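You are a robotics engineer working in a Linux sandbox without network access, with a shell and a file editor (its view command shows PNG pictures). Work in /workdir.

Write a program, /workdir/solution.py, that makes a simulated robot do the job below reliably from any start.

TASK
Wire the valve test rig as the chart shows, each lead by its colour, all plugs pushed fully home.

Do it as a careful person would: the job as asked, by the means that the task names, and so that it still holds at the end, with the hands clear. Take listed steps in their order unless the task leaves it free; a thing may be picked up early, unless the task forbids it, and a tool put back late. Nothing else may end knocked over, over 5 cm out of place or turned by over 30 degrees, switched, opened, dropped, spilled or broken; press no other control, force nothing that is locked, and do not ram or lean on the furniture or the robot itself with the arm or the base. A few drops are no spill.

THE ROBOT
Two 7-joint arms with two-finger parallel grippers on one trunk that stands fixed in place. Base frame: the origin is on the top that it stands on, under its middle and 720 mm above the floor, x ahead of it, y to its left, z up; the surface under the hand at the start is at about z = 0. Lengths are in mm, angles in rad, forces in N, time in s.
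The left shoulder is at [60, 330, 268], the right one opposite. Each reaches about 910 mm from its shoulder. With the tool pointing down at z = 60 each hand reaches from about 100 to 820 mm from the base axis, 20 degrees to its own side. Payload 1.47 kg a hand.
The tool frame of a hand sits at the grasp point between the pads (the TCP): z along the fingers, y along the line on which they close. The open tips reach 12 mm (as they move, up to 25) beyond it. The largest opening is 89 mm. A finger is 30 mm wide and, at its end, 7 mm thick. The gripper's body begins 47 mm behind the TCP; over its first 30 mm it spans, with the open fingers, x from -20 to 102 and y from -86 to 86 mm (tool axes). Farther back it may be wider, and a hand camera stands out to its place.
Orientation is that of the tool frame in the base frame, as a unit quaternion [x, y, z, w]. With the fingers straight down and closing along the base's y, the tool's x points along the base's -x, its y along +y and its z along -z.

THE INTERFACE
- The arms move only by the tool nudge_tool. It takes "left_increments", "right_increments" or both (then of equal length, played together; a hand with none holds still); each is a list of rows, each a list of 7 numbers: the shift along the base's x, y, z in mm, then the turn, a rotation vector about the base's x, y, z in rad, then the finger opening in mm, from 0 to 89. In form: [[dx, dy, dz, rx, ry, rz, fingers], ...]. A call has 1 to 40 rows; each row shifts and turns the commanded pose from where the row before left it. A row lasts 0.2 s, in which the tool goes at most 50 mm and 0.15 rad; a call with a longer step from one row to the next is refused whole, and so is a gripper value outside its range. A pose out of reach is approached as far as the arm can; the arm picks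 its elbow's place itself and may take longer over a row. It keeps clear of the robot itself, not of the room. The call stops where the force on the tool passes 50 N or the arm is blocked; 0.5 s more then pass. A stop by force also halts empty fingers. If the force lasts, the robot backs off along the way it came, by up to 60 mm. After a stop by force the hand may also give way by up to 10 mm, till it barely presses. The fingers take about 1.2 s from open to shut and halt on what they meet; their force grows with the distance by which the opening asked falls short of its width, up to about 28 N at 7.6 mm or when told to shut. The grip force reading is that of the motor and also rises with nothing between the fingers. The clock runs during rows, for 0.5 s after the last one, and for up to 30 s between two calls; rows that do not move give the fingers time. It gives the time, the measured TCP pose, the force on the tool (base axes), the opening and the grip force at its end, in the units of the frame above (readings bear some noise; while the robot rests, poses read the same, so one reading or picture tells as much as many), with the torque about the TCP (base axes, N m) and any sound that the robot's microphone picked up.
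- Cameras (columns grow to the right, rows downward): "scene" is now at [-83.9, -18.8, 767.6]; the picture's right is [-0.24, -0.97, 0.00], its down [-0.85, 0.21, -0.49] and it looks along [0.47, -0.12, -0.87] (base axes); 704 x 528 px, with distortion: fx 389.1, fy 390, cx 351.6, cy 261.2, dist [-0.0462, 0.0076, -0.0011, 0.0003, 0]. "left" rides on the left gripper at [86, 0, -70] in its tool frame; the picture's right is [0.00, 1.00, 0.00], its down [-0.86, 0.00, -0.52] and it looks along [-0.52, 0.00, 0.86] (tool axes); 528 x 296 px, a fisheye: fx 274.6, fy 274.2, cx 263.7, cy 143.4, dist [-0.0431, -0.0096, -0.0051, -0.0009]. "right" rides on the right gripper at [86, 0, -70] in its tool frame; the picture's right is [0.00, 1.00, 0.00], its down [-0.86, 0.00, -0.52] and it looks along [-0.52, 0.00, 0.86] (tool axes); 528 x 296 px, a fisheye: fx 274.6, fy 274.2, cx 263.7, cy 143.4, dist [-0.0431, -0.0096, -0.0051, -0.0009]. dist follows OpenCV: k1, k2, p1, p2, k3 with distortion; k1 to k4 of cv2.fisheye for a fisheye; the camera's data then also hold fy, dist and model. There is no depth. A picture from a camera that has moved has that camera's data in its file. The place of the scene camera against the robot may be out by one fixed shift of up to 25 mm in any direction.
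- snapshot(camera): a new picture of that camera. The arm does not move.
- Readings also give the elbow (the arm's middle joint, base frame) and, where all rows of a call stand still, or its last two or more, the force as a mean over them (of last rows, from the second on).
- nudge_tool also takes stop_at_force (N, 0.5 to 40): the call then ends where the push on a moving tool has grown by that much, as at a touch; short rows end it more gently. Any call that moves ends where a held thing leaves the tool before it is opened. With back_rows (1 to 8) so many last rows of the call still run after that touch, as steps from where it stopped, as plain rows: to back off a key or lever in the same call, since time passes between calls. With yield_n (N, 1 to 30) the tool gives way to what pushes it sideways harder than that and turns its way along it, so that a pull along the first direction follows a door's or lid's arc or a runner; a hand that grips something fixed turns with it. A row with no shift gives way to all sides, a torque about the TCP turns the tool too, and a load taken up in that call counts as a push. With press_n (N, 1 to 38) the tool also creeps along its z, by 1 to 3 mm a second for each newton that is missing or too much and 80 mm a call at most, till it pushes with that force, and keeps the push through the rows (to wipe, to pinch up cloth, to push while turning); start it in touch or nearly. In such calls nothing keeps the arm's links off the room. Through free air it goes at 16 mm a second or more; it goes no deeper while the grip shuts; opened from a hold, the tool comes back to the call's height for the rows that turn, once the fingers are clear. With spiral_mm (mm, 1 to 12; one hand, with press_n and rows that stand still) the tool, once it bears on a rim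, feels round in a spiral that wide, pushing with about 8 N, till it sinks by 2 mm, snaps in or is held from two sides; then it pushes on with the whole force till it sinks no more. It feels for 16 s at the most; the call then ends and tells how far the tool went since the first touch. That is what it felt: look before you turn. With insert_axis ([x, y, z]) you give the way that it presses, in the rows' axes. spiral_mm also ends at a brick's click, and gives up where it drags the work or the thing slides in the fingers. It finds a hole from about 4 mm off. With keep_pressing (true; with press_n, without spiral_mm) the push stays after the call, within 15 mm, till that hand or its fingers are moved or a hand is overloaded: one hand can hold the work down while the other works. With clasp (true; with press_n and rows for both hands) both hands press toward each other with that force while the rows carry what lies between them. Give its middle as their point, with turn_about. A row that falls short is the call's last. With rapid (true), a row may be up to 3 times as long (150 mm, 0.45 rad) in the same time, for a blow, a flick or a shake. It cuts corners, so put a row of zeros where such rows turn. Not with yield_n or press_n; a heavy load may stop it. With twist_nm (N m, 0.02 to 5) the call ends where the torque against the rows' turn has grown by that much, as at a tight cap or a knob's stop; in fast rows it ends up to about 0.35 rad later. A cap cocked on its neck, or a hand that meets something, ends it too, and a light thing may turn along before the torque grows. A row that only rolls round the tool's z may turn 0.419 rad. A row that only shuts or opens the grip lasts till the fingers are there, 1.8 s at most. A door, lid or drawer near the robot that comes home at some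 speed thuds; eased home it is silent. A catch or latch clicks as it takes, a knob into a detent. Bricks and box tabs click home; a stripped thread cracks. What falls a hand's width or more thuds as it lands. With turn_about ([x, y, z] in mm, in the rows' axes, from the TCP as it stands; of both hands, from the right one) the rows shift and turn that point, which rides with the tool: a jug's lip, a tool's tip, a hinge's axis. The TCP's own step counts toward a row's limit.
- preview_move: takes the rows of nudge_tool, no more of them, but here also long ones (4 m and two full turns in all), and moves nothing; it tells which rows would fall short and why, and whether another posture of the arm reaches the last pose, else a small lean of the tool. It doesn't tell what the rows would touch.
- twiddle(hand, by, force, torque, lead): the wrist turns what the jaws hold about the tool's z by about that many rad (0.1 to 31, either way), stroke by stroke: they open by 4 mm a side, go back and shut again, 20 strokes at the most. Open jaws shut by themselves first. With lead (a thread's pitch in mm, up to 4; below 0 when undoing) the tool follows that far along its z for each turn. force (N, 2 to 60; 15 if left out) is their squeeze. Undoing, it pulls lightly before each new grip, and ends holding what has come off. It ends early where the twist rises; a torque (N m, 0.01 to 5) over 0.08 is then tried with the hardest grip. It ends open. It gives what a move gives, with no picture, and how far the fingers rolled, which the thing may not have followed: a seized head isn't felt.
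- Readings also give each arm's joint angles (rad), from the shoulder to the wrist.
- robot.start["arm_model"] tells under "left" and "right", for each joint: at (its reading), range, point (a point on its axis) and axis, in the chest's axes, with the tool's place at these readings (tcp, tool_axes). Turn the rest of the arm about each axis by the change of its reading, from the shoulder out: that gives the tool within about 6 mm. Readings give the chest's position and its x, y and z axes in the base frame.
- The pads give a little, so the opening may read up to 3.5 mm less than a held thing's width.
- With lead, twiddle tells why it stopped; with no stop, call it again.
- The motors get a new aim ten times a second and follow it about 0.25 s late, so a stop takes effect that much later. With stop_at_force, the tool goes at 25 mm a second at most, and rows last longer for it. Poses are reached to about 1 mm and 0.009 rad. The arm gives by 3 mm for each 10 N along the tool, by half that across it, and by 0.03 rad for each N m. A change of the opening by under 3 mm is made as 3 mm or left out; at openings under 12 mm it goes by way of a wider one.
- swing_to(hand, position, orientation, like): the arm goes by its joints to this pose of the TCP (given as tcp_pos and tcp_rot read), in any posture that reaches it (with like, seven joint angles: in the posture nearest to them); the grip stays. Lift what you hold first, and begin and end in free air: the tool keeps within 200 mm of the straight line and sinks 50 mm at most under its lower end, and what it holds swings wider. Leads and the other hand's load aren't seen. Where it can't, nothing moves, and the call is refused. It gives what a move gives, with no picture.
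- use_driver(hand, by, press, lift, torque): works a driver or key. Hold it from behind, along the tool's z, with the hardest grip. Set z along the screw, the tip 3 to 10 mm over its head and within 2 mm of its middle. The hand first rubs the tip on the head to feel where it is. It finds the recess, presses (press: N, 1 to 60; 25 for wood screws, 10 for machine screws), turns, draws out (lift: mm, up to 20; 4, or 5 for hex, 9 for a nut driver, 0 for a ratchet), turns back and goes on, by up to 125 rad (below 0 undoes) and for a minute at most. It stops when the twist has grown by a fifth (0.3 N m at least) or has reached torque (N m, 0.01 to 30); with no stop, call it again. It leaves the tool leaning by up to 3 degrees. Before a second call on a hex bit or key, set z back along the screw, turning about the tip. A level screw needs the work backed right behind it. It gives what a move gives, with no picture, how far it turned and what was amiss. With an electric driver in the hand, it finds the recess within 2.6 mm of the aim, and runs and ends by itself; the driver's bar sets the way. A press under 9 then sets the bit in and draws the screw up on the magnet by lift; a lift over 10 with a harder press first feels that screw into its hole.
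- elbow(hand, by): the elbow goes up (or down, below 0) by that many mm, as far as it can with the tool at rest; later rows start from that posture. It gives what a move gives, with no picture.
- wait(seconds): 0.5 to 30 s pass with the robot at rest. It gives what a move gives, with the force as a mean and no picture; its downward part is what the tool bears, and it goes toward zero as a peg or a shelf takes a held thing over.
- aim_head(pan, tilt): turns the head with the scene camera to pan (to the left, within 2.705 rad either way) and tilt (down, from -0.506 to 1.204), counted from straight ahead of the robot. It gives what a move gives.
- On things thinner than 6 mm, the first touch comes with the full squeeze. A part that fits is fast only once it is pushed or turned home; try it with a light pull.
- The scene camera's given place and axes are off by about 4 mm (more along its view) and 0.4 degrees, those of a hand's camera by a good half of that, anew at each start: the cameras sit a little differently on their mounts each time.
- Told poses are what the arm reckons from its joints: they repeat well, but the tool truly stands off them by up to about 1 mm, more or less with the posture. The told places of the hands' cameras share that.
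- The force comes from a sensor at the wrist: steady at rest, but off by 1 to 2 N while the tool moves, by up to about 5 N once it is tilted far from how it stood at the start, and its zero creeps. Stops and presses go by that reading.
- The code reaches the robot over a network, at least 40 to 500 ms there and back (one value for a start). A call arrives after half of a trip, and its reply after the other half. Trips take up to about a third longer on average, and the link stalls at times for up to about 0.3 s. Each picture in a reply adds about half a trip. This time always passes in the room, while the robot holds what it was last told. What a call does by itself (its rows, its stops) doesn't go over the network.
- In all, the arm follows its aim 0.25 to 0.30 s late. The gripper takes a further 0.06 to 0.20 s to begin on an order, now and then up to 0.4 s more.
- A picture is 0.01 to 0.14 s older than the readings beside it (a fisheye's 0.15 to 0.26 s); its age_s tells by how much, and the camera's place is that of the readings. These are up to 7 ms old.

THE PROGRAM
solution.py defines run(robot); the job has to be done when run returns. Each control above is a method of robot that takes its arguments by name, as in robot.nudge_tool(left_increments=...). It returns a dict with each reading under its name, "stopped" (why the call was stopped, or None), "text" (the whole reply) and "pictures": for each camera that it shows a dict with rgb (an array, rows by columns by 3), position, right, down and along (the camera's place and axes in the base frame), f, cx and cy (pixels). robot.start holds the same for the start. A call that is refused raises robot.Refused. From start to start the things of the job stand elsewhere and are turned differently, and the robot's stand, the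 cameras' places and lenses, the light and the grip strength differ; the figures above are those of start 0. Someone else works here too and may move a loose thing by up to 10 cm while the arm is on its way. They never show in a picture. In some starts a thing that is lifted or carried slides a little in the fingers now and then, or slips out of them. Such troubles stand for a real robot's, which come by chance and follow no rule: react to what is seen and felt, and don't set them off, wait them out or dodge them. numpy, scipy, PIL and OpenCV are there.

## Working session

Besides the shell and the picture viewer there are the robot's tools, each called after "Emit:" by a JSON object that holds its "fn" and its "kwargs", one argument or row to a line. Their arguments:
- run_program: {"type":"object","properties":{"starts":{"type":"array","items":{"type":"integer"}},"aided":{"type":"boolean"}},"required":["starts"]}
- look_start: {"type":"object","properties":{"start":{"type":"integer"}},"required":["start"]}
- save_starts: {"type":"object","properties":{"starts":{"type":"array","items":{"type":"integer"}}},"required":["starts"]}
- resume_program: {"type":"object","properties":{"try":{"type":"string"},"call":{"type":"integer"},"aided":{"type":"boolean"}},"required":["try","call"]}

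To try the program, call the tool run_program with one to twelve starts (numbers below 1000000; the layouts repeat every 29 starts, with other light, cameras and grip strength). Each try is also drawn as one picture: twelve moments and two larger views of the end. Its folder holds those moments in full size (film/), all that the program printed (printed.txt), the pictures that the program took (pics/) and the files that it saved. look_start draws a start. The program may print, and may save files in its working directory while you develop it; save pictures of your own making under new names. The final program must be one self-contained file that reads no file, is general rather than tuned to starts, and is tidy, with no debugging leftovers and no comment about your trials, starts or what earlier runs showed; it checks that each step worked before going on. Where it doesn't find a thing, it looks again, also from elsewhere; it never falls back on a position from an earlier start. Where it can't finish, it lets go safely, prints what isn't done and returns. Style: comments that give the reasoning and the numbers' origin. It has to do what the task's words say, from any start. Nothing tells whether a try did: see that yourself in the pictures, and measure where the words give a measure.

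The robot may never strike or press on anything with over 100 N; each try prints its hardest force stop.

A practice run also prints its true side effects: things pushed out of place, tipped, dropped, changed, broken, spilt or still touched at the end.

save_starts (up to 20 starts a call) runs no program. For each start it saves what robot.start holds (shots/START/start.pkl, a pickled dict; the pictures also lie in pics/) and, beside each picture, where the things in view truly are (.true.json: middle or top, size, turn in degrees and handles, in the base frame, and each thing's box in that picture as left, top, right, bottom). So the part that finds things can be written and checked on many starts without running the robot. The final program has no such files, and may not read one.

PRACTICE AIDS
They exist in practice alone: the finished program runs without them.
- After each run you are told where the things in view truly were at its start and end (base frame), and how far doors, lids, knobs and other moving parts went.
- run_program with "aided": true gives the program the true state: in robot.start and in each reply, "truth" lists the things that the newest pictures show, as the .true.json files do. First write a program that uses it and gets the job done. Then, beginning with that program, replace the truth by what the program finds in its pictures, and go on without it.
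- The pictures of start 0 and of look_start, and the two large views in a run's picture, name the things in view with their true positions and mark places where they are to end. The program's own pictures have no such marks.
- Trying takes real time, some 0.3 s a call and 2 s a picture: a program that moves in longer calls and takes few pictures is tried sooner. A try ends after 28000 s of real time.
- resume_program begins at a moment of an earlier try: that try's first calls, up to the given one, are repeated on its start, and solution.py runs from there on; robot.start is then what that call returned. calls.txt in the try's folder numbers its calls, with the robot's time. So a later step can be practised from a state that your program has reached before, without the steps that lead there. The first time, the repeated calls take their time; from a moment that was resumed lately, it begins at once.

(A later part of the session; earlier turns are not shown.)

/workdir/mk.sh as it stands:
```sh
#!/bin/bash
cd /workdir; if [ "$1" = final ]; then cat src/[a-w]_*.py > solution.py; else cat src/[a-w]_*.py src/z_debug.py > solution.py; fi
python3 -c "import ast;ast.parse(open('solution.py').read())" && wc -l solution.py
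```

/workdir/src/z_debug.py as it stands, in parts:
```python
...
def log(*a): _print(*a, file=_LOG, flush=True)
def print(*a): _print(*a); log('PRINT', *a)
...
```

```bash
cd /workdir && cat fake.py t21.py dev.py; cat ins.py
```

```text
# kinematic stand-in for checking the planning logic
exec(open('dev.py').read())
LAY=pickle.load(open('layouts.pkl','rb'))
TRUE=pickle.load(open('leads29.pkl','rb'))
class Fake:
    class Refused(Exception): pass
def make(seed):
    rnd=np.random.RandomState(seed); x,y,_=LAY[seed%29]; rig=Rig(x,y)
    rb=Fake(); rb.start=pickle.load(open(f'shots/{seed%29}/start.pkl','rb')); job=Job(rb); job.rig=rig
    rows={'HEAT A':(-55,235),'LIGHT':(-125,240),'DRIVE A':(-225,220),'TRIGGER':(-70,-240),'DRIVE B':(-145,-250),'HEAT B':(-205,-215)}
    ropes={}
    for e in job.ends:
        if e.at_port: continue
        while True:
            c=vec(*rows[e.name])+rnd.uniform(-1,1,2)*(40,55); a=np.sign(c[1])*np.pi/2+rnd.uniform(-.28,.28)
            if seed<29 and e.name in TRUE[seed]:
                p0,p1=TRUE[seed][e.name]; c=(p0+p1)/2; a=np.arctan2(*(p1-p0)[::-1])
            s=np.linspace(-156,156,35); u=vec(np.cos(a),np.sin(a)); w=vec(-u[1],u[0])
            p=c+s[:,None]*u+(rnd.choice([-1,1])*16*np.sin(s/156*2*np.pi)*np.cos(s/156*np.pi/2))[:,None]*w
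            p=np.vstack([p[0]-20*u,p[0]-10*u,p,p[-1]+10*u,p[-1]+20*u]); P=rig.to_base(np.c_[p,0*p[:,0]+3])
            if seed<29 and e.name in TRUE[seed] or rig.gap(P).min()>14 and min(np.linalg.norm((P-shoulder(h))[:,:2],axis=1).min() for h in HANDS)>85 and abs(p[:,1]).max()<520: break
        ropes[e]=P; ropes[e.mate]=P[::-1]
    job.ropes=ropes; job.held=None
    return job
def plug_of(job,e):
    P=job.ropes[e]; ax=unit(P[0]-P[2]); c=P[2]+24*ax; c[2]=RADIUS[e.colour]; return Plug(e.colour,c,ax)
def drag(job,e,k,p,ax):
    P=job.ropes[e]; n=len(P)
    for it in range(8):
        fixed={j:p+(k-j)*10*ax for j in range(max(k-1,0),k+2)}
        if k==1: fixed[0]=p+10*ax
        if e.mate.seated:
            for j in range(4): fixed[n-1-j]=job.rig.socket(e.mate.name)*(1,1,0)+3*Z-(18+10*j)*X
        for j,v in fixed.items(): P[j]=v
        for order in (range(k+1,n),range(k-1,-1,-1),range(n-2,k,-1) if e.mate.seated else ()):
            for j in order:
                if j in fixed: continue
                l=j-order.step; d=P[j]-P[l]; P[j]=P[l]+d*min(1,10.2/max(np.linalg.norm(d),1e-6))
        if it<5 and e.mate.seated: P[3:-3]+=0.15*((P[2:-4]+P[4:-2])/2-P[3:-3])
        if not e.mate.seated : break
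def setpose(arm,pose,q=None):
    job=arm.job
    if q is None:
        Q=postures(arm.hand,pose[:3],tool_axes(*pose[3:])); q=Q[np.abs(Q-arm.joints).sum(1).argmin()] if len(Q) else (job.story.append('!unreachable'),arm.joints)[1]
    old=arm.pose; arm.tcp,arm.axes,arm.joints=pose[:3].copy(),tool_axes(*pose[3:]),q; job.calls+=1
    if job.held and job.held[0] is arm:
        _,e,k,way=job.held
        for t in np.linspace(0,1,6)[1:]:
            p=old+t*(pose-old); drag(job,e,k,(fingertips(p)+10*heading(p[3]))*(1,1,0)+3*Z,way*heading(p[3]))
Arm.swing=lambda arm,pose,q:setpose(arm,pose,q)
Arm.go=lambda arm,pose,**k:setpose(arm,pose)
def _n(arm,shift=(0,0,0),spin=0,**k):
    setpose(arm,moved(arm.pose,shift)); job=arm.job
    if arm.grip>0: 
        arm.opening=arm.grip
        if job.held and job.held[0] is arm: job.held=None
    elif not job.held: arm.opening=0
Arm.nudge=_n; Arm.look=lambda a:None; Arm.holds=lambda a,p:True
Job.touch_down=lambda j,arm,pose:(arm.go(pose),0)[1]
def _push(job,arm,seat,pin): arm.go(seat); return True,True
Job.push=_push
def _take(job,arm,piece,grip,then,wary=True):
    e=job.cur; job.descend(arm,[grip]+then,piece.opening)
    if isinstance(piece,Plug) and wary:
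        L=(np.concatenate([np.linspace(P[:-1],P[1:],4).reshape(-1,3) for o,P in job.ropes.items() if o is not e and o is not e.mate])-piece.centre)@turn(Z,piece.yaw)
        if ((L[:,0]>-21)&(L[:,0]<6)&(abs(L[:,1])<20)).any() or ((L[:,0]>0)&(L[:,0]<14+PIN[e.colour])&(abs(L[:,1])<4)).any(): raise NoRoom('hemmed')
    arm.go(grip); P=job.ropes[e]; k=1 if isinstance(piece,Plug) else max(np.linalg.norm(P-piece.centre+9*piece.axis,axis=1).argmin(),2)
    job.held=(arm,e,k,np.sign((P[k-1]-P[k+1])@piece.axis)); arm.grip=SHUT; arm.opening=2*piece.radius
    return piece,grip
Job.take=_take
_rake=Job.rake
def rake(job,e,arm,poses):
    _rake(job,e,arm,poses); p=plug_of(job,e); edge=poses[1][:3]+tool_axes(*poses[1][3:])@(24*Z)
    for t in np.linspace(0,1,5): drag(job,e,1,(p.centre-14*p.axis)*(1,1,0)+3*Z+t*(edge[0]-15-p.centre[0])*X,p.axis)
Job.rake=rake
def _survey(job,more=()):
    job.table=T=Table(job.rig,[])
    for c in RADIUS:
        m=np.zeros(len(T.spots))
        for e,P in job.ropes.items():
            if e.colour==c:
                D=np.linspace(P[:-1],P[1:],5).reshape(-1,3)
                for d in grid((-2,2),(-2,2),[0]): m[T.index(D+d)]=1
                if not e.seated:
                    p=plug_of(job,e); m[T.index(p.centre+grid(np.arange(-14,15,2),np.arange(-7,8,2),[0])@turn(Z,p.yaw).T)]=1
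        T.covers[c]=m
    for e in job.ends:
        if not e.seated:
            p=plug_of(job,e); e.awkward&=e.plug is not None and np.linalg.norm(p.centre-e.plug.centre)<12; e.plug,e.loose=p,True
Job.survey=_survey
_moves=Job.moves
def moves(job):
    t=time.time(); m=next(_moves(job),None); job.tmax=max(job.tmax,time.time()-t)
    if m:
        job.cur=m[1]; p=job.rig.from_base(m[1].plug.centre)
        job.story.append(m[0].__name__[0].replace('c','')+m[2].hand[0].upper()+':'+''.join(w[0] for w in m[1].name.split())+('(%.0f,%.0f,%.0f)'%(*p[:2],np.degrees(m[1].plug.yaw)) if m[0].__name__!='connect' else '%+.0f'%np.degrees(m[4][1])*int(m[4][1]!=0)+('w%.0f'%np.degrees(m[1].plug.yaw))*int(m[4][0]!=0)+'LOOP'*int(abs(m[4][0]-m[3][3])>3.6))); yield m
Job.moves=moves
def draw(job):
    im=np.full((330,620,3),60,'u1'); f=lambda P:np.round(np.c_[310-job.rig.from_base(P)[:,1]/2,60-job.rig.from_base(P)[:,0]/2]).astype(np.int32)
    for b in FIXTURES[:8]: cv2.rectangle(im,*map(tuple,f(job.rig.to_base(b)).tolist()),(150,150,150))
    for c,r in ((shoulder('left'),32),(shoulder('right'),32),(0*X,26)): cv2.circle(im,tuple(f(c[None])[0].tolist()),r,(200,200,200))
    for e,P in job.ropes.items():
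        col=dict(red=(255,0,0),teal=(0,200,255),yellow=(255,255,0),black=(0,0,0))[e.colour]; cv2.polylines(im,[f(P)],False,col,2); p=plug_of(job,e); cv2.polylines(im,[f(np.array([p.tail,p.centre+14*p.axis]))],False,col,6)
    return im
if __name__=='__main__':
    import builtins
    for seed in map(int,sys.argv[1:]):
        job=make(seed); job.calls=0; job.story=[]; job.tmax=0; t=time.time(); im0=draw(job)
        for a in job.arms: a.job=job
        print=lambda s:job.story.append('!'+s.split(': ')[1][:12])
        try:
            for arm in sorted(job.arms,key=lambda arm:arm.side*(job.rig.origin-arm.tcp)[1]): job.park(arm)
            for arm in job.arms:
                arm.set_grip(OPEN)
            job.work()
        except Setback as s: job.story.append('STOP '+str(s))
        left=[(e.name,*np.round(job.rig.from_base(plug_of(job,e).centre)[:2]),round(np.degrees(plug_of(job,e).yaw))) for e in job.to_do()]
        builtins.print(seed,job.rig.origin[:2].astype(int),'OK' if not left else 'FAIL',len(job.story),'%.0fs/%.0fs'%(time.time()-t,job.tmax),*(job.story if left else [s for s in job.story if s[0] in 'rt!' or set(s)&set('+-w')])[:40],*['%s(%.0f,%.0f,%d)'%l for l in left][:4],flush=True)
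        save(f'fake{seed}.png',np.hstack([im0,draw(job)]))
__name__='x'; exec(open('fake.py').read())
def ready(x,y):
    job=make(4); job.rig=Rig(x,y); job.calls=0
    for a in job.arms:
        a.job=job; p=job.park_pose(a); Q=postures(a.hand,p[:3],tool_axes(*p[3:])); Q=Q[(abs(Q[:,4])<1.7)]; q=Q[np.abs(Q[:,[2,4]]).sum(1).argmin()]; a.tcp,a.axes,a.joints,a.opening=p[:3],tool_axes(*p[3:]),q,24
    return job
def why(job,arm,wp):
    other=job.arms[arm is job.arms[0]]; ob=arm_balls(other.hand,other.joints)[0]; P=steps([arm.pose]+wp)
    for n in range(1,len(P)+1):
        if not plan_postures(job.rig,arm.hand,P[:n],arm.joints,ob,24):
            p=P[n-1]; Q=postures(arm.hand,p[:3],tool_axes(*p[3:])); Q=Q[abs(Q[:,4])<1.7]; g=arm_gap(job.rig,arm.hand,Q,ob) if len(Q) else []
            print(arm.hand,'fails at',n,len(P),p[:3].round(),np.degrees(p[3:]).round(),'hand',hand_gap(job.rig,p).round(),'n',len(Q)); 
            if len(Q): print(np.c_[Q,g][::max(1,len(Q)//8)])
            return
    print('fine')
if len(sys.argv)>1:
    job=ready(423,12); e=[e for e in job.ends if e.name=='VALVE A HEAT'][0]; arm=job.arms[0]
    plug=Plug('red',job.rig.to_base([-78,381,7]),heading(np.radians(85))); g=piece_grip(plug,.6,socket_tilt(e.name))
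    why(job,arm,job.way_in(g)+[g])
    plug=Plug('red',job.rig.to_base([-78,392,7]),heading(np.radians(62))); g=piece_grip(plug,.6,socket_tilt(e.name))
    why(job,arm,job.way_in(g)+[g])
    job=ready(323,-188)
    for arm in job.arms:
        pose=np.r_[job.rig.to_base([-65,145*arm.side,85]),0,0.2,0]; why(job,arm,job.way_in(pose)[:1]+[pose])
import pickle,glob,json,sys,time
for f in sorted(glob.glob('/workdir/src/[a-w]_*.py')): exec(compile(open(f).read(),f,'exec'))
np.set_printoptions(precision=2,suppress=True,linewidth=190)
def hand_of(r,h): return np.array(r[h+'_tcp_pos']),Rotation.from_quat(r[h+'_tcp_rot']).as_matrix(),r[h+'_opening']
def load12(s):
    D=pickle.load(open(f'/workdir/runs/012_start{s}/views.pkl','rb')); st=pickle.load(open(f'/workdir/shots/{s}/start.pkl','rb'))
    M={'scene':np.zeros(3)}
    for h in HANDS:
        M[h]=calibrate_mount([View(st['pictures'][h],hand=hand_of(st,h))]+[View(v['pic'],hand=hand_of(v['r'],h)) for v in D if v['cam']==h and v['tag']=='park'])
    V={(v['tag'],v['cam']):View(v['pic'],M[v['cam']],None if v['cam']=='scene' else hand_of(v['r'],v['cam'])) for v in D}
    T={(t['name'].split()[0],tuple(t['centre'])) for v in D for t in v['truth'] if 'plug' in t['name']}
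    return V,M,T
def painted(v):
    p=v.paint
    im=p['red'][...,None]*vec(255,0,0)+p['teal'][...,None]*vec(0,200,255)+p['yellow'][...,None]*vec(255,255,0)+p['black'][...,None]*vec(255,255,255)+p['mat'][...,None]*vec(0,60,0)+(1-v.clear)[...,None]*vec(70,0,70)
    return np.clip(im,0,255).astype('u1')
def save(name,im): cv2.imwrite('/workdir/v/'+name,np.ascontiguousarray(im[...,::-1]))
def load_run(d):
    M=pickle.load(open(d+'/meta.pkl','rb')); fs=[f for f in sorted(glob.glob(d+'/pics/*.png'),key=lambda f:int(f.split('/')[-1].split('_')[0])) if '/000_' not in f]
    info=M['info']; out={}
    for m,f in zip(M['meta'],fs):
        assert f.endswith(m['cam']+'.png'),(f,m['cam'])
        m['file']=f; out[m['n']]=m
    def view(n):
        m=out[n]; pic=dict(m['pic'],rgb=cv2.imread(m['file'])[...,::-1].copy())
        return View(pic,info[m['cam']],None if m['cam']=='scene' else hand_of(m['r'],m['cam']))
    return Rig(*info['rig']),out,view
def bright(im,g=.7): im=np.array(im,float); return (255*np.clip(im/np.percentile(im,99.7),0,1)**g).astype('u1')
def tile(ims,cols):
    ims=list(ims)
    while len(ims)%cols: ims.append(np.zeros_like(ims[0]))
    return np.vstack([np.hstack(ims[i:i+cols]) for i in range(0,len(ims),cols)])
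def label(im,t): im=np.ascontiguousarray(im); cv2.putText(im,str(t),(3,13),0,.45,(255,255,0),1,cv2.LINE_AA); return im
import sys,re
# one line per insertion
for d in sys.argv[1:]:
    name=None; rows=[]
    def flush():
        if not rows: return
        P=lambda l:[float(x) for x in re.search(r'-> \[([^\]]*)\]',l).group(1).split()]
        F=lambda l:[float(x) for x in re.search(r'F \[([^\]]*)\]',l).group(1).split()]
        aim=P(rows[1]); feel=rows[2] if len(rows)>2 else rows[1]; sp=[l for l in rows if 'spiral' in l]; sn=[l for l in rows if l.rstrip().endswith('snap')]
        end=P(rows[-1]); fm=max(-F(l)[0] for l in rows)
        print(f"{d[-10:]} {rows[0].split()[0]:>4} {name:22} feel {P(feel)[0]-aim[0]-5:5.1f}{'S' if 'stopped' in feel else ' '}", (f"spiral {P(sp[0])[0]-aim[0]-5:5.1f}{'S' if 'stopped' in sp[0] else ' '}" if sp else ' '*13),
              f"end {end[0]-aim[0]-5:5.1f} dy {end[1]-aim[1]:5.1f} dz {end[2]-aim[2]:5.1f} Fmax {fm:4.0f}",'snap' if sn else '----',len(rows))
    for l in open(d+'/log.txt'):
        if l.startswith('CONNECT'): flush(); rows=[]; name=l[8:].split(' socket')[0]
        if ' insert<' in l and '->' in l: rows.append(l)
    flush()
```

View /workdir/start0/pics/000_scene.png

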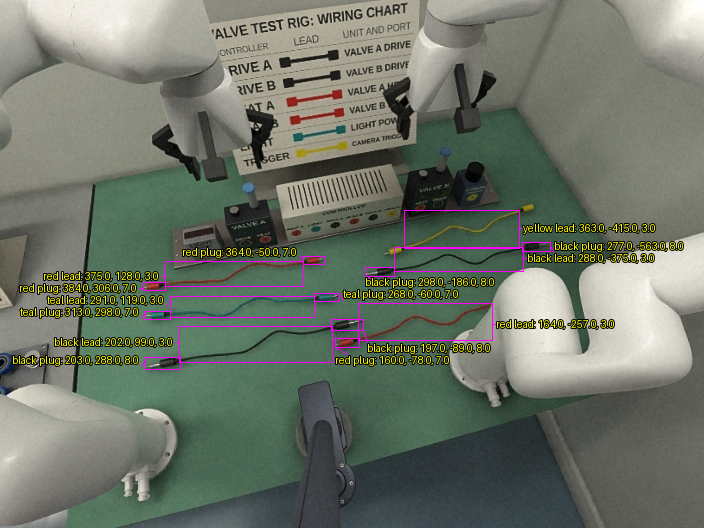

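```bash
cd /workdir && ./mk.sh && OMP_NUM_THREADS=1 timeout 100 python3 fake.py 0
```

```text
1439 solution.py
0 [ 423 -138] OK 14 12s/2s rR:HA(-59,86,-93) tL:VBH(-257,-165,-89)
```

Emit:
{"fn": "run_program", "kwargs": {
  "starts": [0,4,9,16],
  "aided": true
}}

```text
start 0: the program ran to its end; ended at 2377 s after 1804 calls; force stops 0; side effects: none; picture: runs/018_start0/film.png
truly, at the start (base frame, mm): black lead middle [288.0, -375.0, 3.0]; black plug middle [298.0, -186.0, 8.0], turned 7.0 degrees; black plug middle [277.0, -563.0, 8.0], turned 39.0 degrees; black lead middle [202.0, 99.0, 3.0]; black plug middle [197.0, -89.0, 8.0], turned 163.0 degrees; black plug middle [203.0, 288.0, 8.0], turned 171.0 degrees; red lead middle [375.0, 128.0, 3.0]; red plug middle [364.0, -50.0, 7.0], turned 171.0 degrees; red plug middle [384.0, 306.0, 7.0], turned 162.0 degrees; red lead middle [164.0, -257.0, 3.0]; red plug middle [160.0, -78.0, 7.0], turned 56.0 degrees; red plug middle [166.0, -435.0, 7.0], turned 41.0 degrees; teal lead middle [291.0, 119.0, 3.0]; teal plug middle [268.0, -60.0, 7.0], turned 11.0 degrees; teal plug middle [313.0, 298.0, 7.0], turned 167.0 degrees; yellow lead middle [363.0, -415.0, 3.0]
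truly, at the end (base frame, mm): black lead middle [319.0, -294.0, 25.0]; black plug middle [419.0, -205.0, 40.0], turned -86.0 degrees; black plug middle [419.0, -365.0, 40.0], turned -91.0 degrees; black lead middle [326.0, -9.0, 26.0]; black plug middle [419.0, -115.0, 40.0], turned -92.0 degrees; black plug middle [418.0, 90.0, 40.0], turned -89.0 degrees; red lead middle [313.0, 0.0, 31.0]; red plug middle [409.0, -26.0, 40.0], turned 86.0 degrees; red plug middle [409.0, 45.0, 40.0], turned 91.0 degrees; red lead middle [278.0, -260.0, 14.0]; red plug middle [409.0, -160.0, 40.0], turned -71.0 degrees; red plug middle [177.0, -407.0, 7.0], turned 143.0 degrees; teal lead middle [295.0, 109.0, 12.0]; teal plug middle [264.0, -55.0, 7.0], turned 178.0 degrees; teal plug middle [411.0, 177.0, 40.0], turned 85.0 degrees; yellow lead middle [327.0, -357.0, 23.0]
HEAT A: the plug does not slide
DRIVE B: the lead is not where it was seen
LIGHT: no way to the socket
LIGHT: the fingers did not take hold cleanly
LIGHT: the fingers did not take hold cleanly
VALVE B HEAT: the fingers did not take hold cleanly
VALVE B HEAT: the fingers did not take hold cleanly
VALVE B HEAT: the fingers did not take hold cleanly
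LIGHT: the fingers did not take hold cleanly
LIGHT: the fingers did not take hold cleanly
LIGHT: the fingers did not take hold cleanly
VALVE B HEAT: the fingers did not take hold cleanly
VALVE B HEAT: the fingers did not take hold cleanly
VALVE B HEAT: the fingers did not take hold cleanly
LIGHT: the fingers did not take hold cleanly
LIGHT: the fingers did not take hold cleanly
LIGHT: the fingers did not take hold cleanly
VALVE B HEAT: the fingers did not take hold cleanly
VALVE B HEAT: the fingers did not take hold cleanly
VALVE B HEAT: the fingers did not take hold cleanly
LIGHT: the fingers did not take hold cleanly
LIGHT: the fingers did not take hold cleanly
LIGHT: the fingers did not take hold cleanly
VALVE B HEAT: the fingers did not take hold cleanly
VALVE B HEAT: the fingers did not take hold cleanly
VALVE B HEAT: the fingers did not take hold cleanly
LIGHT: the fingers did not take hold cleanly
LIGHT: the fingers did not take hold cleanly
LIGHT: the fingers did not take hold cleanly
VALVE B HEAT: the fingers did not take hold cleanly
VALVE B HEAT: the fingers did not take hold cleanly
VALVE B HEAT: the fingers did not take hold cleanly
LIGHT: the fingers did not take hold cleanly
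LIGHT: the fingers did not take hold cleanly
LIGHT: the fingers did not take hold cleanly
Not plugged in: VALVE B HEAT, LIGHT

start 4: the program ran to its end; ended at 2072 s after 1583 calls; force stops 0; side effects: none; picture: runs/018_start4/film.png
truly, at the start (base frame, mm): black lead middle [305.0, -277.0, 3.0]; black plug middle [309.0, -88.0, 8.0], turned 7.0 degrees; black plug middle [299.0, -465.0, 8.0], turned 43.0 degrees; black lead middle [160.0, 193.0, 3.0]; black plug middle [108.0, 12.0, 8.0], turned 148.0 degrees; black plug middle [210.0, 375.0, 8.0], turned 156.0 degrees; red lead middle [355.0, 278.0, 3.0]; red plug middle [338.0, 101.0, 7.0], turned 169.0 degrees; red plug middle [369.0, 456.0, 7.0], turned 160.0 degrees; red lead middle [223.0, -210.0, 3.0]; red plug middle [267.0, -37.0, 7.0], turned 43.0 degrees; red plug middle [178.0, -382.0, 7.0], turned 26.0 degrees; teal lead middle [246.0, 218.0, 3.0]; teal plug middle [222.0, 38.0, 7.0], turned 11.0 degrees; teal plug middle [269.0, 396.0, 7.0], turned 167.0 degrees; yellow lead middle [313.0, -134.0, 3.0]
truly, at the end (base frame, mm): black lead middle [316.0, -233.0, 17.0]; black plug middle [320.0, -97.0, 10.0], turned -14.0 degrees; black plug middle [419.0, -216.0, 40.0], turned -96.0 degrees; black lead middle [162.0, 192.0, 3.0]; black plug middle [110.0, 11.0, 8.0], turned 78.0 degrees; black plug middle [210.0, 375.0, 8.0], turned 153.0 degrees; red lead middle [314.0, 174.0, 22.0]; red plug middle [409.0, 124.0, 40.0], turned -157.0 degrees; red plug middle [409.0, 195.0, 40.0], turned -89.0 degrees; red lead middle [282.0, -113.0, 14.0]; red plug middle [409.0, -11.0, 40.0], turned 88.0 degrees; red plug middle [202.0, -271.0, 7.0], turned 154.0 degrees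; teal lead middle [339.0, 205.0, 27.0]; teal plug middle [411.0, 80.0, 40.0], turned -103.0 degrees; teal plug middle [411.0, 327.0, 40.0], turned -90.0 degrees; yellow lead middle [330.0, -145.0, 18.0]
DRIVE B: no room for the fingers
DRIVE B: the fingers did not take hold cleanly
DRIVE B: the fingers did not take hold cleanly
DRIVE A: the fingers did not take hold cleanly
DRIVE A: the fingers did not take hold cleanly
DRIVE A: the fingers did not take hold cleanly
VALVE B HEAT: the fingers did not take hold cleanly
VALVE B HEAT: the fingers did not take hold cleanly
VALVE B HEAT: the fingers did not take hold cleanly
VALVE A DRIVE: a finger came down on something
VALVE A DRIVE: a finger came down on something
VALVE A DRIVE: a finger came down on something
CAMERA TRIGGER: no room for the fingers
DRIVE B: the fingers did not take hold cleanly
DRIVE B: the fingers did not take hold cleanly
DRIVE B: the fingers did not take hold cleanly
DRIVE A: the fingers did not take hold cleanly
DRIVE A: the fingers did not take hold cleanly
DRIVE A: the fingers did not take hold cleanly
VALVE B HEAT: the fingers did not take hold cleanly
VALVE B HEAT: the fingers did not take hold cleanly
VALVE B HEAT: the fingers did not take hold cleanly
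VALVE A DRIVE: a finger came down on something
VALVE A DRIVE: a finger came down on something
VALVE A DRIVE: a finger came down on something
DRIVE B: the fingers did not take hold cleanly
DRIVE B: the fingers did not take hold cleanly
DRIVE B: the fingers did not take hold cleanly
DRIVE A: the fingers did not take hold cleanly
DRIVE A: the fingers did not take hold cleanly
DRIVE A: the fingers did not take hold cleanly
VALVE B HEAT: the fingers did not take hold cleanly
VALVE B HEAT: the fingers did not take hold cleanly
VALVE B HEAT: the fingers did not take hold cleanly
VALVE A DRIVE: a finger came down on something
VALVE A DRIVE: a finger came down on something
VALVE A DRIVE: a finger came down on something
DRIVE B: the fingers did not take hold cleanly
Not plugged in: CAMERA TRIGGER, DRIVE B, DRIVE A, VALVE B HEAT, VALVE A DRIVE

start 9: the program ran to its end; ended at 795 s after 674 calls; force stops 0; side effects: none; picture: runs/018_start9/film.png
truly, at the start (base frame, mm): black lead middle [252.0, -153.0, 3.0]; black plug middle [230.0, 34.0, 8.0], turned 16.0 degrees; black plug middle [272.0, -341.0, 8.0], turned 49.0 degrees; black lead middle [180.0, 377.0, 3.0]; black plug middle [174.0, 189.0, 8.0], turned 163.0 degrees; black plug middle [183.0, 566.0, 8.0], turned 170.0 degrees; red lead middle [352.0, 404.0, 3.0]; red plug middle [332.0, 228.0, 7.0], turned 168.0 degrees; red plug middle [370.0, 582.0, 7.0], turned 159.0 degrees; red lead middle [162.0, -80.0, 3.0]; red plug middle [144.0, 97.0, 7.0], turned 61.0 degrees; red plug middle [178.0, -258.0, 7.0], turned 46.0 degrees; teal lead middle [257.0, 334.0, 3.0]; teal plug middle [248.0, 153.0, 7.0], turned 15.0 degrees; teal plug middle [264.0, 514.0, 7.0], turned 172.0 degrees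; yellow lead middle [345.0, -128.0, 3.0]
truly, at the end (base frame, mm): black lead middle [269.0, -44.0, 23.0]; black plug middle [369.0, 44.0, 40.0], turned 68.0 degrees; black plug middle [368.0, -116.0, 40.0], turned -92.0 degrees; black lead middle [241.0, 244.0, 14.0]; black plug middle [369.0, 134.0, 40.0], turned 112.0 degrees; black plug middle [177.0, 419.0, 8.0], turned 14.0 degrees; red lead middle [267.0, 276.0, 28.0]; red plug middle [359.0, 225.0, 40.0], turned 80.0 degrees; red plug middle [359.0, 295.0, 40.0], turned 90.0 degrees; red lead middle [269.0, 2.0, 25.0]; red plug middle [359.0, 89.0, 40.0], turned 84.0 degrees; red plug middle [359.0, -70.0, 40.0], turned -93.0 degrees; teal lead middle [247.0, 281.0, 17.0]; teal plug middle [361.0, 180.0, 40.0], turned 92.0 degrees; teal plug middle [247.0, 447.0, 7.0], turned -16.0 degrees; yellow lead middle [284.0, -107.0, 12.0]
TRIGGER: the finger did not get behind the plug
DRIVE B: the lead is not where it was seen
DRIVE A: the right arm was held up
LIGHT POWER: the fingers did not take hold cleanly
Not plugged in: TRIGGER, VALVE A DRIVE, LIGHT POWER

start 16: the program ran to its end; ended at 2411 s after 1628 calls; force stops 0; side effects: none; picture: runs/018_start16/film.png
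truly, at the start (base frame, mm): black lead middle [252.0, -381.0, 3.0]; black plug middle [268.0, -193.0, 8.0], turned 5.0 degrees; black plug middle [234.0, -568.0, 8.0], turned 37.0 degrees; black lead middle [147.0, 1.0, 3.0]; black plug middle [121.0, -185.0, 8.0], turned 156.0 degrees; black plug middle [172.0, 188.0, 8.0], turned 164.0 degrees; red lead middle [342.0, 92.0, 3.0]; red plug middle [343.0, -86.0, 7.0], turned 175.0 degrees; red plug middle [337.0, 271.0, 7.0], turned 166.0 degrees; red lead middle [174.0, -351.0, 3.0]; red plug middle [210.0, -177.0, 7.0], turned 43.0 degrees; red plug middle [136.0, -525.0, 7.0], turned 29.0 degrees; teal lead middle [289.0, 167.0, 3.0]; teal plug middle [280.0, -13.0, 7.0], turned 15.0 degrees; teal plug middle [296.0, 347.0, 7.0], turned 172.0 degrees; yellow lead middle [324.0, -300.0, 3.0]
truly, at the end (base frame, mm): black lead middle [258.0, -320.0, 14.0]; black plug middle [368.0, -205.0, 40.0], turned 69.0 degrees; black plug middle [233.0, -503.0, 8.0], turned 174.0 degrees; black lead middle [280.0, 2.0, 36.0]; black plug middle [369.0, -115.0, 40.0], turned -93.0 degrees; black plug middle [369.0, 90.0, 40.0], turned -89.0 degrees; red lead middle [300.0, 25.0, 19.0]; red plug middle [358.0, -103.0, 7.0], turned -165.0 degrees; red plug middle [359.0, 45.0, 40.0], turned 92.0 degrees; red lead middle [232.0, -264.0, 15.0]; red plug middle [359.0, -160.0, 40.0], turned 69.0 degrees; red plug middle [153.0, -423.0, 7.0], turned 158.0 degrees; teal lead middle [285.0, 55.0, 35.0]; teal plug middle [361.0, -70.0, 40.0], turned -91.0 degrees; teal plug middle [361.0, 177.0, 40.0], turned -85.0 degrees; yellow lead middle [323.0, -300.0, 3.0]
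HEAT A: the finger did not get behind the plug
TRIGGER: the plug does not slide
VALVE B HEAT: the left arm was held up
VALVE B HEAT: the left arm was held up
VALVE B HEAT: the left arm was held up
VALVE B DRIVE: the fingers did not take hold cleanly
VALVE B DRIVE: the fingers did not take hold cleanly
VALVE B DRIVE: the fingers did not take hold cleanly
CAMERA TRIGGER: the plug does not slide
VALVE B DRIVE: the fingers did not take hold cleanly
VALVE B DRIVE: the fingers did not take hold cleanly
VALVE B DRIVE: the fingers did not take hold cleanly
VALVE B DRIVE: the fingers did not take hold cleanly
VALVE B DRIVE: the fingers did not take hold cleanly
VALVE B DRIVE: the fingers did not take hold cleanly
VALVE B DRIVE: the fingers did not take hold cleanly
VALVE B DRIVE: the fingers did not take hold cleanly
VALVE B HEAT: a finger came down on something
VALVE B HEAT: a finger came down on something
VALVE B HEAT: a finger came down on something
VALVE B HEAT: a finger came down on something
VALVE B HEAT: a finger came down on something
VALVE B HEAT: a finger came down on something
VALVE B HEAT: the left arm was held up
VALVE B HEAT: a finger came down on something
VALVE B HEAT: a finger came down on something
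VALVE B DRIVE: the fingers did not take hold cleanly
VALVE B HEAT: a finger came down on something
VALVE B HEAT: a finger came down on something
VALVE B HEAT: a finger came down on something
VALVE B DRIVE: the fingers did not take hold cleanly
VALVE B DRIVE: the fingers did not take hold cleanly
VALVE B DRIVE: the fingers did not take hold cleanly
VALVE B DRIVE: the fingers did not take hold cleanly
VALVE B DRIVE: the fingers did not take hold cleanly
VALVE B DRIVE: the fingers did not take hold cleanly
VALVE B DRIVE: the fingers did not take hold cleanly
VALVE B DRIVE: the fingers did not take hold cleanly
Not plugged in: HEAT A, TRIGGER, CAMERA TRIGGER, VALVE B HEAT, VALVE B DRIVE
```

```bash
cd /workdir && ls runs | tail -6 && grep -E '^(DO|PRINT|RIG)' runs/018_start0/log.txt | cut -c1-110 | head -50
```

```text
016_start4
017_start4
018_start0
018_start16
018_start4
018_start9
RIG [ 423.8 -138.6    0. ] -2.4848083448933725e-17 [ 13.  -11.   -4.9] [array([ 4.8, -0.4, -2.7]), array([-1.3
DO 45 rake right HEAT A socket [423.8 -26.1  40. ] aim [0. 0. 0.]
PRINT HEAT A: the plug does not slide
DO 75 connect right HEAT A socket [423.8 -26.1  40. ] aim [0. 0. 0.]
DO 124 connect left TRIGGER socket [ 423.8 -251.1   40. ] aim [0. 0. 0.]
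DO 175 connect left DRIVE B socket [ 423.8 -206.1   40. ] aim [-0.8  0.3  0.1]
PRINT DRIVE B: the lead is not where it was seen
DO 195 connect left DRIVE B socket [ 423.8 -206.1   40. ] aim [-0.8  0.3  0.1]
DO 251 connect right LIGHT socket [423.8 -71.1  40. ] aim [ 0.4  0.4 -0.1]
PRINT LIGHT: no way to the socket
DO 279 tow left LIGHT socket [423.8 -71.1  40. ] aim [ 0.2  0.5 -0.1]
PRINT LIGHT: the fingers did not take hold cleanly
DO 316 tow left LIGHT socket [423.8 -71.1  40. ] aim [ 0.2  0.5 -0.1]
PRINT LIGHT: the fingers did not take hold cleanly
DO 353 connect right DRIVE A socket [ 423.8 -116.1   40. ] aim [ 0.4  0.4 -0.1]
DO 409 connect left HEAT B socket [ 423.8 -161.1   40. ] aim [ 0.2  0.5 -0.1]
DO 457 connect left VALVE A HEAT socket [423.8  43.9  40. ] aim [-0.5  0.7  0.1]
DO 501 tow left VALVE B HEAT socket [ 423.8 -321.1   40. ] aim [-0.7  0.7  0.1]
PRINT VALVE B HEAT: the fingers did not take hold cleanly
DO 538 connect left VALVE A DRIVE socket [423.8  88.9  40. ] aim [-0.7  0.7  0.1]
DO 592 connect right VALVE B DRIVE socket [ 423.8 -366.1   40. ] aim [ 0.2  0.7 -0.2]
DO 644 tow left VALVE B HEAT socket [ 423.8 -321.1   40. ] aim [0.3 0.7 0.1]
PRINT VALVE B HEAT: the fingers did not take hold cleanly
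DO 679 tow left VALVE B HEAT socket [ 423.8 -321.1   40. ] aim [0.3 0.7 0.1]
PRINT VALVE B HEAT: the fingers did not take hold cleanly
DO 716 connect left LIGHT POWER socket [423.8 176.4  40. ] aim [0.3 0.7 0.1]
DO 760 connect right CAMERA TRIGGER socket [ 423.8 -453.6   40. ] aim [ 0.7  0.8 -0.6]
DO 818 tow left LIGHT socket [423.8 -71.1  40. ] aim [-0.7  0.6  0.1]
PRINT LIGHT: the fingers did not take hold cleanly
DO 855 tow left LIGHT socket [423.8 -71.1  40. ] aim [-0.7  0.6  0.1]
PRINT LIGHT: the fingers did not take hold cleanly
DO 892 tow left LIGHT socket [423.8 -71.1  40. ] aim [-0.7  0.6  0.1]
PRINT LIGHT: the fingers did not take hold cleanly
DO 929 tow left VALVE B HEAT socket [ 423.8 -321.1   40. ] aim [-0.7  0.6  0.1]
PRINT VALVE B HEAT: the fingers did not take hold cleanly
DO 966 tow left VALVE B HEAT socket [ 423.8 -321.1   40. ] aim [-0.7  0.6  0.1]
PRINT VALVE B HEAT: the fingers did not take hold cleanly
DO 1003 tow left VALVE B HEAT socket [ 423.8 -321.1   40. ] aim [-0.7  0.6  0.1]
PRINT VALVE B HEAT: the fingers did not take hold cleanly
DO 1040 tow left LIGHT socket [423.8 -71.1  40. ] aim [-0.7  0.6  0.1]
PRINT LIGHT: the fingers did not take hold cleanly
DO 1077 tow left LIGHT socket [423.8 -71.1  40. ] aim [-0.7  0.6  0.1]
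PRINT LIGHT: the fingers did not take hold cleanly
DO 1114 tow left LIGHT socket [423.8 -71.1  40. ] aim [-0.7  0.6  0.1]
PRINT LIGHT: the fingers did not take hold cleanly
DO 1151 tow left VALVE B HEAT socket [ 423.8 -321.1   40. ] aim [-0.7  0.6  0.1]
PRINT VALVE B HEAT: the fingers did not take hold cleanly
DO 1188 tow left VALVE B HEAT socket [ 423.8 -321.1   40. ] aim [-0.7  0.6  0.1]
PRINT VALVE B HEAT: the fingers did not take hold cleanly
DO 1223 tow left VALVE B HEAT socket [ 423.8 -321.1   40. ] aim [-0.7  0.6  0.1]
```

View /workdir/runs/018_start0/film.png

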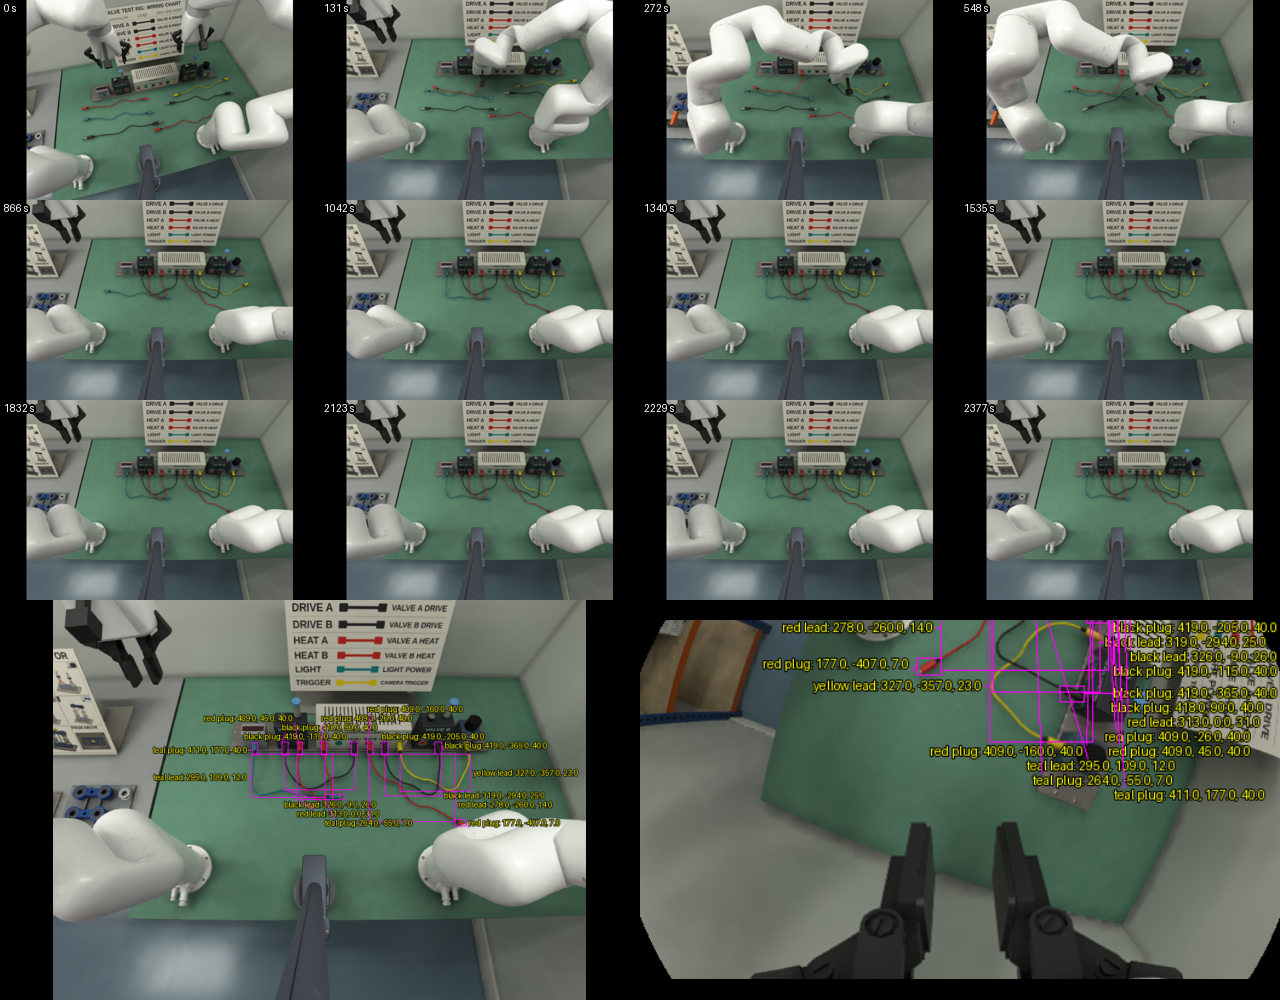

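```bash
cd /workdir && cat > ins.py <<'E'
import sys,re
# one line per action
P=lambda l:[float(x) for x in re.search(r'-> \[([^\]]*)\]',l).group(1).split()]
F=lambda l:[float(x) for x in re.search(r'F \[([^\]]*)\]',l).group(1).split()]
for d in sys.argv[1:]:
    print(d)
    blocks=[]
    for l in open(d+'/log.txt'):
        if l.startswith('DO'): blocks.append([l])
        elif blocks: blocks[-1].append(l)
    last=None;rep=0
    for b in blocks:
        head=b[0].split(' socket')[0][3:]; pr=' '.join(l[6:].strip().split(': ')[-1] for l in b if l.startswith('PRINT') and ': ' in l)
        push=[l for l in b if ' push<' in l]; ops=[re.search(r' op (\S+)',l).group(1) for l in b if ' take<' in l and '->' in l]
        s=''
        if push:
            ins=[l for l in b if ' insert<' in l and '->' in l]; 
            s=f"probes {len(ins)-2} steps {len(push)} Fmax {max(-F(l)[0] for l in push):.0f} dyz {P(push[-1])[1]-P(ins[1])[1]:.1f} {P(push[-1])[2]-P(ins[1])[2]:.1f} "+('snap' if any('snap' in l for l in push) else 'NOSNAP')
        gaps=[int(re.search(r'gap (\S+)',l).group(1)) for l in b if ' gap ' in l]
        key=(head.split(' ',1)[1],pr)
        if key==last and pr: continue
        last=key
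        print(f"  {head:34} op {ops[-1] if ops else '-':5} gap {min(gaps) if gaps else 0:3} {s} {pr[:50]}")
E
python3 ins.py runs/018_start0 | head -18;python3 ins.py runs/018_start4 | head -18; python3 ins.py runs/018_start9;  python3 ins.py runs/018_start16 | head -18; sed -n '/^DO 279/,/^DO 316/p' runs/018_start0/log.txt | grep -E 'take|touch' | cut -c1-190
```

```text
runs/018_start0
  45 rake right HEAT A               op -     gap  61  the plug does not slide
  75 connect right HEAT A            op 13.9  gap  60 probes 1 steps 10 Fmax 21 dyz 0.6 -0.4 snap 
  124 connect left TRIGGER           op 13.9  gap  48 probes 1 steps 12 Fmax 19 dyz 0.4 0.5 snap 
  175 connect left DRIVE B           op 23.8  gap  42  the lead is not where it was seen
  195 connect left DRIVE B           op 15.8  gap  41 probes 1 steps 19 Fmax 23 dyz 1.2 -1.4 snap 
  251 connect right LIGHT            op 13.9  gap  61  no way to the socket
  279 tow left LIGHT                 op 16.8  gap 112  the fingers did not take hold cleanly
  353 connect right DRIVE A          op 15.5  gap  60 probes 1 steps 18 Fmax 27 dyz 0.4 0.1 snap 
  409 connect left HEAT B            op 13.9  gap  32 probes 1 steps 11 Fmax 21 dyz 0.1 0.5 snap 
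  457 connect left VALVE A HEAT      op 13.5  gap  97 probes 1 steps 10 Fmax 25 dyz 0.2 0.6 snap 
  501 tow left VALVE B HEAT          op 16.8  gap  24  the fingers did not take hold cleanly
  538 connect left VALVE A DRIVE     op 15.8  gap  85 probes 1 steps 17 Fmax 14 dyz 0.1 -0.7 snap 
  592 connect right VALVE B DRIVE    op 15.8  gap  60 probes 1 steps 18 Fmax 28 dyz -0.5 -0.5 snap 
  644 tow left VALVE B HEAT          op 16.5  gap  38  the fingers did not take hold cleanly
  716 connect left LIGHT POWER       op 13.9  gap 107 probes 1 steps 11 Fmax 25 dyz -0.2 -0.2 snap 
  760 connect right CAMERA TRIGGER   op 13.9  gap  61 probes 7 steps 19 Fmax 23 dyz -0.9 0.4 snap 
  818 tow left LIGHT                 op 16.5  gap 134  the fingers did not take hold cleanly
runs/018_start4
  46 connect right HEAT A            op 14.0  gap  57 probes 1 steps 12 Fmax 24 dyz -1.4 -1.0 snap 
  97 connect left TRIGGER            op 14.0  gap 100 probes 1 steps 12 Fmax 22 dyz -0.1 -0.8 snap 
  147 connect left DRIVE B           op 23.7  gap  80  no room for the fingers
  166 tow left DRIVE B               op 16.4  gap  42  the fingers did not take hold cleanly
  199 tow right DRIVE B              op 16.4  gap  46  the fingers did not take hold cleanly
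  224 connect right LIGHT            op 14.0  gap  35 probes 1 steps 10 Fmax 14 dyz -1.0 0.3 snap 
  271 tow left DRIVE A               op 16.8  gap  75  the fingers did not take hold cleanly
  375 connect left HEAT B            op 13.7  gap  90 probes 1 steps 8 Fmax 15 dyz 0.4 -0.4 snap 
  421 connect left VALVE A HEAT      op 13.7  gap  99 probes 1 steps 9 Fmax 21 dyz 0.6 -0.6 snap 
  464 tow left VALVE B HEAT          op 16.8  gap  44  the fingers did not take hold cleanly
  563 tow right VALVE A DRIVE        op 16.8  gap  18  a finger came down on something
  650 connect right VALVE B DRIVE    op 16.0  gap  41 probes 1 steps 17 Fmax 23 dyz -0.1 -0.7 snap 
  701 connect left LIGHT POWER       op 14.0  gap 108 probes 1 steps 12 Fmax 26 dyz -0.8 -0.4 snap 
  746 connect right CAMERA TRIGGER   op 24.8  gap  76  no room for the fingers
  759 tow left DRIVE B               op 16.8  gap  46  the fingers did not take hold cleanly
  864 tow left DRIVE A               op 16.8  gap  75  the fingers did not take hold cleanly
  969 tow left VALVE B HEAT          op 16.8  gap  45  the fingers did not take hold cleanly
runs/018_start9
  55 rake right HEAT A               op -     gap  20  
  92 connect right HEAT A            op 14.0  gap  35 probes 1 steps 10 Fmax 14 dyz 0.1 -0.5 snap 
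  143 rake left TRIGGER              op -     gap  40  the finger did not get behind the plug
  167 connect left DRIVE B           op 23.9  gap 104  the lead is not where it was seen
  189 connect left DRIVE B           op 16.0  gap  94 probes 1 steps 16 Fmax 23 dyz 0.7 0.5 snap 
  243 connect right LIGHT            op 14.0  gap  35 probes 1 steps 13 Fmax 20 dyz 0.8 0.7 snap 
  293 tow right DRIVE A              op -     gap  28  the right arm was held up
  314 connect right DRIVE A          op 16.0  gap  10 probes 1 steps 21 Fmax 29 dyz 0.3 -0.9 snap 
  373 connect left HEAT B            op 14.0  gap  61 probes 1 steps 9 Fmax 19 dyz 0.8 0.2 snap 
  419 connect left VALVE A HEAT      op 14.0  gap  98 probes 1 steps 10 Fmax 25 dyz -0.3 -1.0 snap 
  463 connect right VALVE B HEAT     op 13.7  gap -18 probes 1 steps 9 Fmax 23 dyz 0.3 1.7 snap 
  509 connect right VALVE B DRIVE    op 15.7  gap   9 probes 1 steps 19 Fmax 35 dyz 0.6 -0.4 snap 
  562 connect right CAMERA TRIGGER   op 14.0  gap  20 probes 1 steps 10 Fmax 26 dyz 0.5 0.9 snap 
  606 tow right LIGHT POWER          op 16.7  gap  17  the fingers did not take hold cleanly TRIGGER, VAL
runs/018_start16
  45 rake right HEAT A               op -     gap  41  the finger did not get behind the plug
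  69 rake right TRIGGER              op -     gap  60  the plug does not slide
  96 connect left DRIVE B            op 16.0  gap  46 probes 1 steps 22 Fmax 28 dyz 0.6 0.3 snap 
  156 connect right LIGHT            op 14.0  gap  60 probes 1 steps 10 Fmax 19 dyz 0.1 -0.5 snap 
  204 connect right DRIVE A          op 16.0  gap  62 probes 1 steps 17 Fmax 31 dyz 0.5 -0.2 snap 
  258 connect left HEAT B            op 14.0  gap  31 probes 1 steps 11 Fmax 21 dyz 0.2 0.0 snap 
  306 connect left VALVE A HEAT      op 13.6  gap  83 probes 1 steps 8 Fmax 22 dyz 0.1 -0.5 snap 
  350 tow left VALVE B HEAT          op -     gap  16  the left arm was held up
  431 connect left VALVE A DRIVE     op 15.6  gap  89 probes 1 steps 17 Fmax 30 dyz -0.1 0.1 snap 
  485 tow right VALVE B DRIVE        op 16.8  gap  38  the fingers did not take hold cleanly
  584 connect left LIGHT POWER       op 14.0  gap 106 probes 1 steps 11 Fmax 23 dyz 0.9 -0.9 snap 
  628 rake right CAMERA TRIGGER      op -     gap  59  the plug does not slide
  651 tow right VALVE B DRIVE        op 16.8  gap  37  the fingers did not take hold cleanly
  910 tow left VALVE B HEAT          op 16.8  gap  17  a finger came down on something
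  1130 tow left VALVE B HEAT         op -     gap  14  the left arm was held up
  1157 tow left VALVE B HEAT         op 16.8  gap  18  a finger came down on something
  1230 tow right VALVE B DRIVE       op 16.8  gap  62  the fingers did not take hold cleanly
280 t355 descend<take l nudge [0. 0. 0.] -> [280.  261.3 449.9] [ 8.7  0.  20. ] F [ 0.   0.6 -0.1] M [-9  2  3] op 16.8 gap 235 q4 1.80 q7 -2.59  
292 t372 take<tow l nudge [ 0.4 -0.  -1.3] -> [274.8  -8.6 101.7] [-95.9  -0.1  -5.9] F [-0.1  0.7  0.1] M [-10   0   0] op 16.8 gap 125 q4 2.54 q7 2.33  
293 take<tow snap left
294 t374 take<tow l nudge [  0.1  -0.1 -50.4] -> [274.7  -8.4  51. ] [-99.1   0.1  -5.4] F [0.  0.7 0.1] M [-10   1   1] op 16.8 gap 118 q4 2.56 q7 2.31  
295 take<tow snap left
296 t375 take<tow l nudge stop [-0.  -0.2 -6.7] -> [274.8  -8.8  44.7] [-99.6   0.2  -5.8] F [-0.1  0.7  0.2] M [-10   0   1] op 16.8 gap 118 q4 2.57 q7 2.29  
297 t378 touch_down<take l nudge stop [ -0.1   0.2 -22.4] -> [274.5  -8.9  26.6] [-99.3   0.1  -5.9] F [-0.1  0.4  0.7] M [-6  1  1] op 16.8 gap 112 q4 2.57 q7 2.27  stopped in row 11 (left 
298 t379 touch_down<take l nudge [0.  0.  0.5] -> [274.5  -8.9  26.6] [-99.2   0.2  -5.9] F [0.  0.4 0.5] M [-9  2  1] op 16.8 gap 112 q4 2.57 q7 2.27  
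299 t380 take<tow l nudge [0. 0. 0.] -> [274.5  -8.8  26.5] [-99.2   0.2  -5.9] F [0.1 0.7 0.2] M [-8  1  0] op 4.0 gap 112 q4 2.57 q7 2.27  
300 t382 take<tow l nudge [0. 0. 0.] -> [274.5  -8.8  26.6] [-99.2   0.2  -5.9] F [0.  0.7 0.4] M [-10  -1   0] op 16.8 gap 112 q4 2.57 q7 2.27  
PRINT LIGHT: the fingers did not take hold cleanly
```

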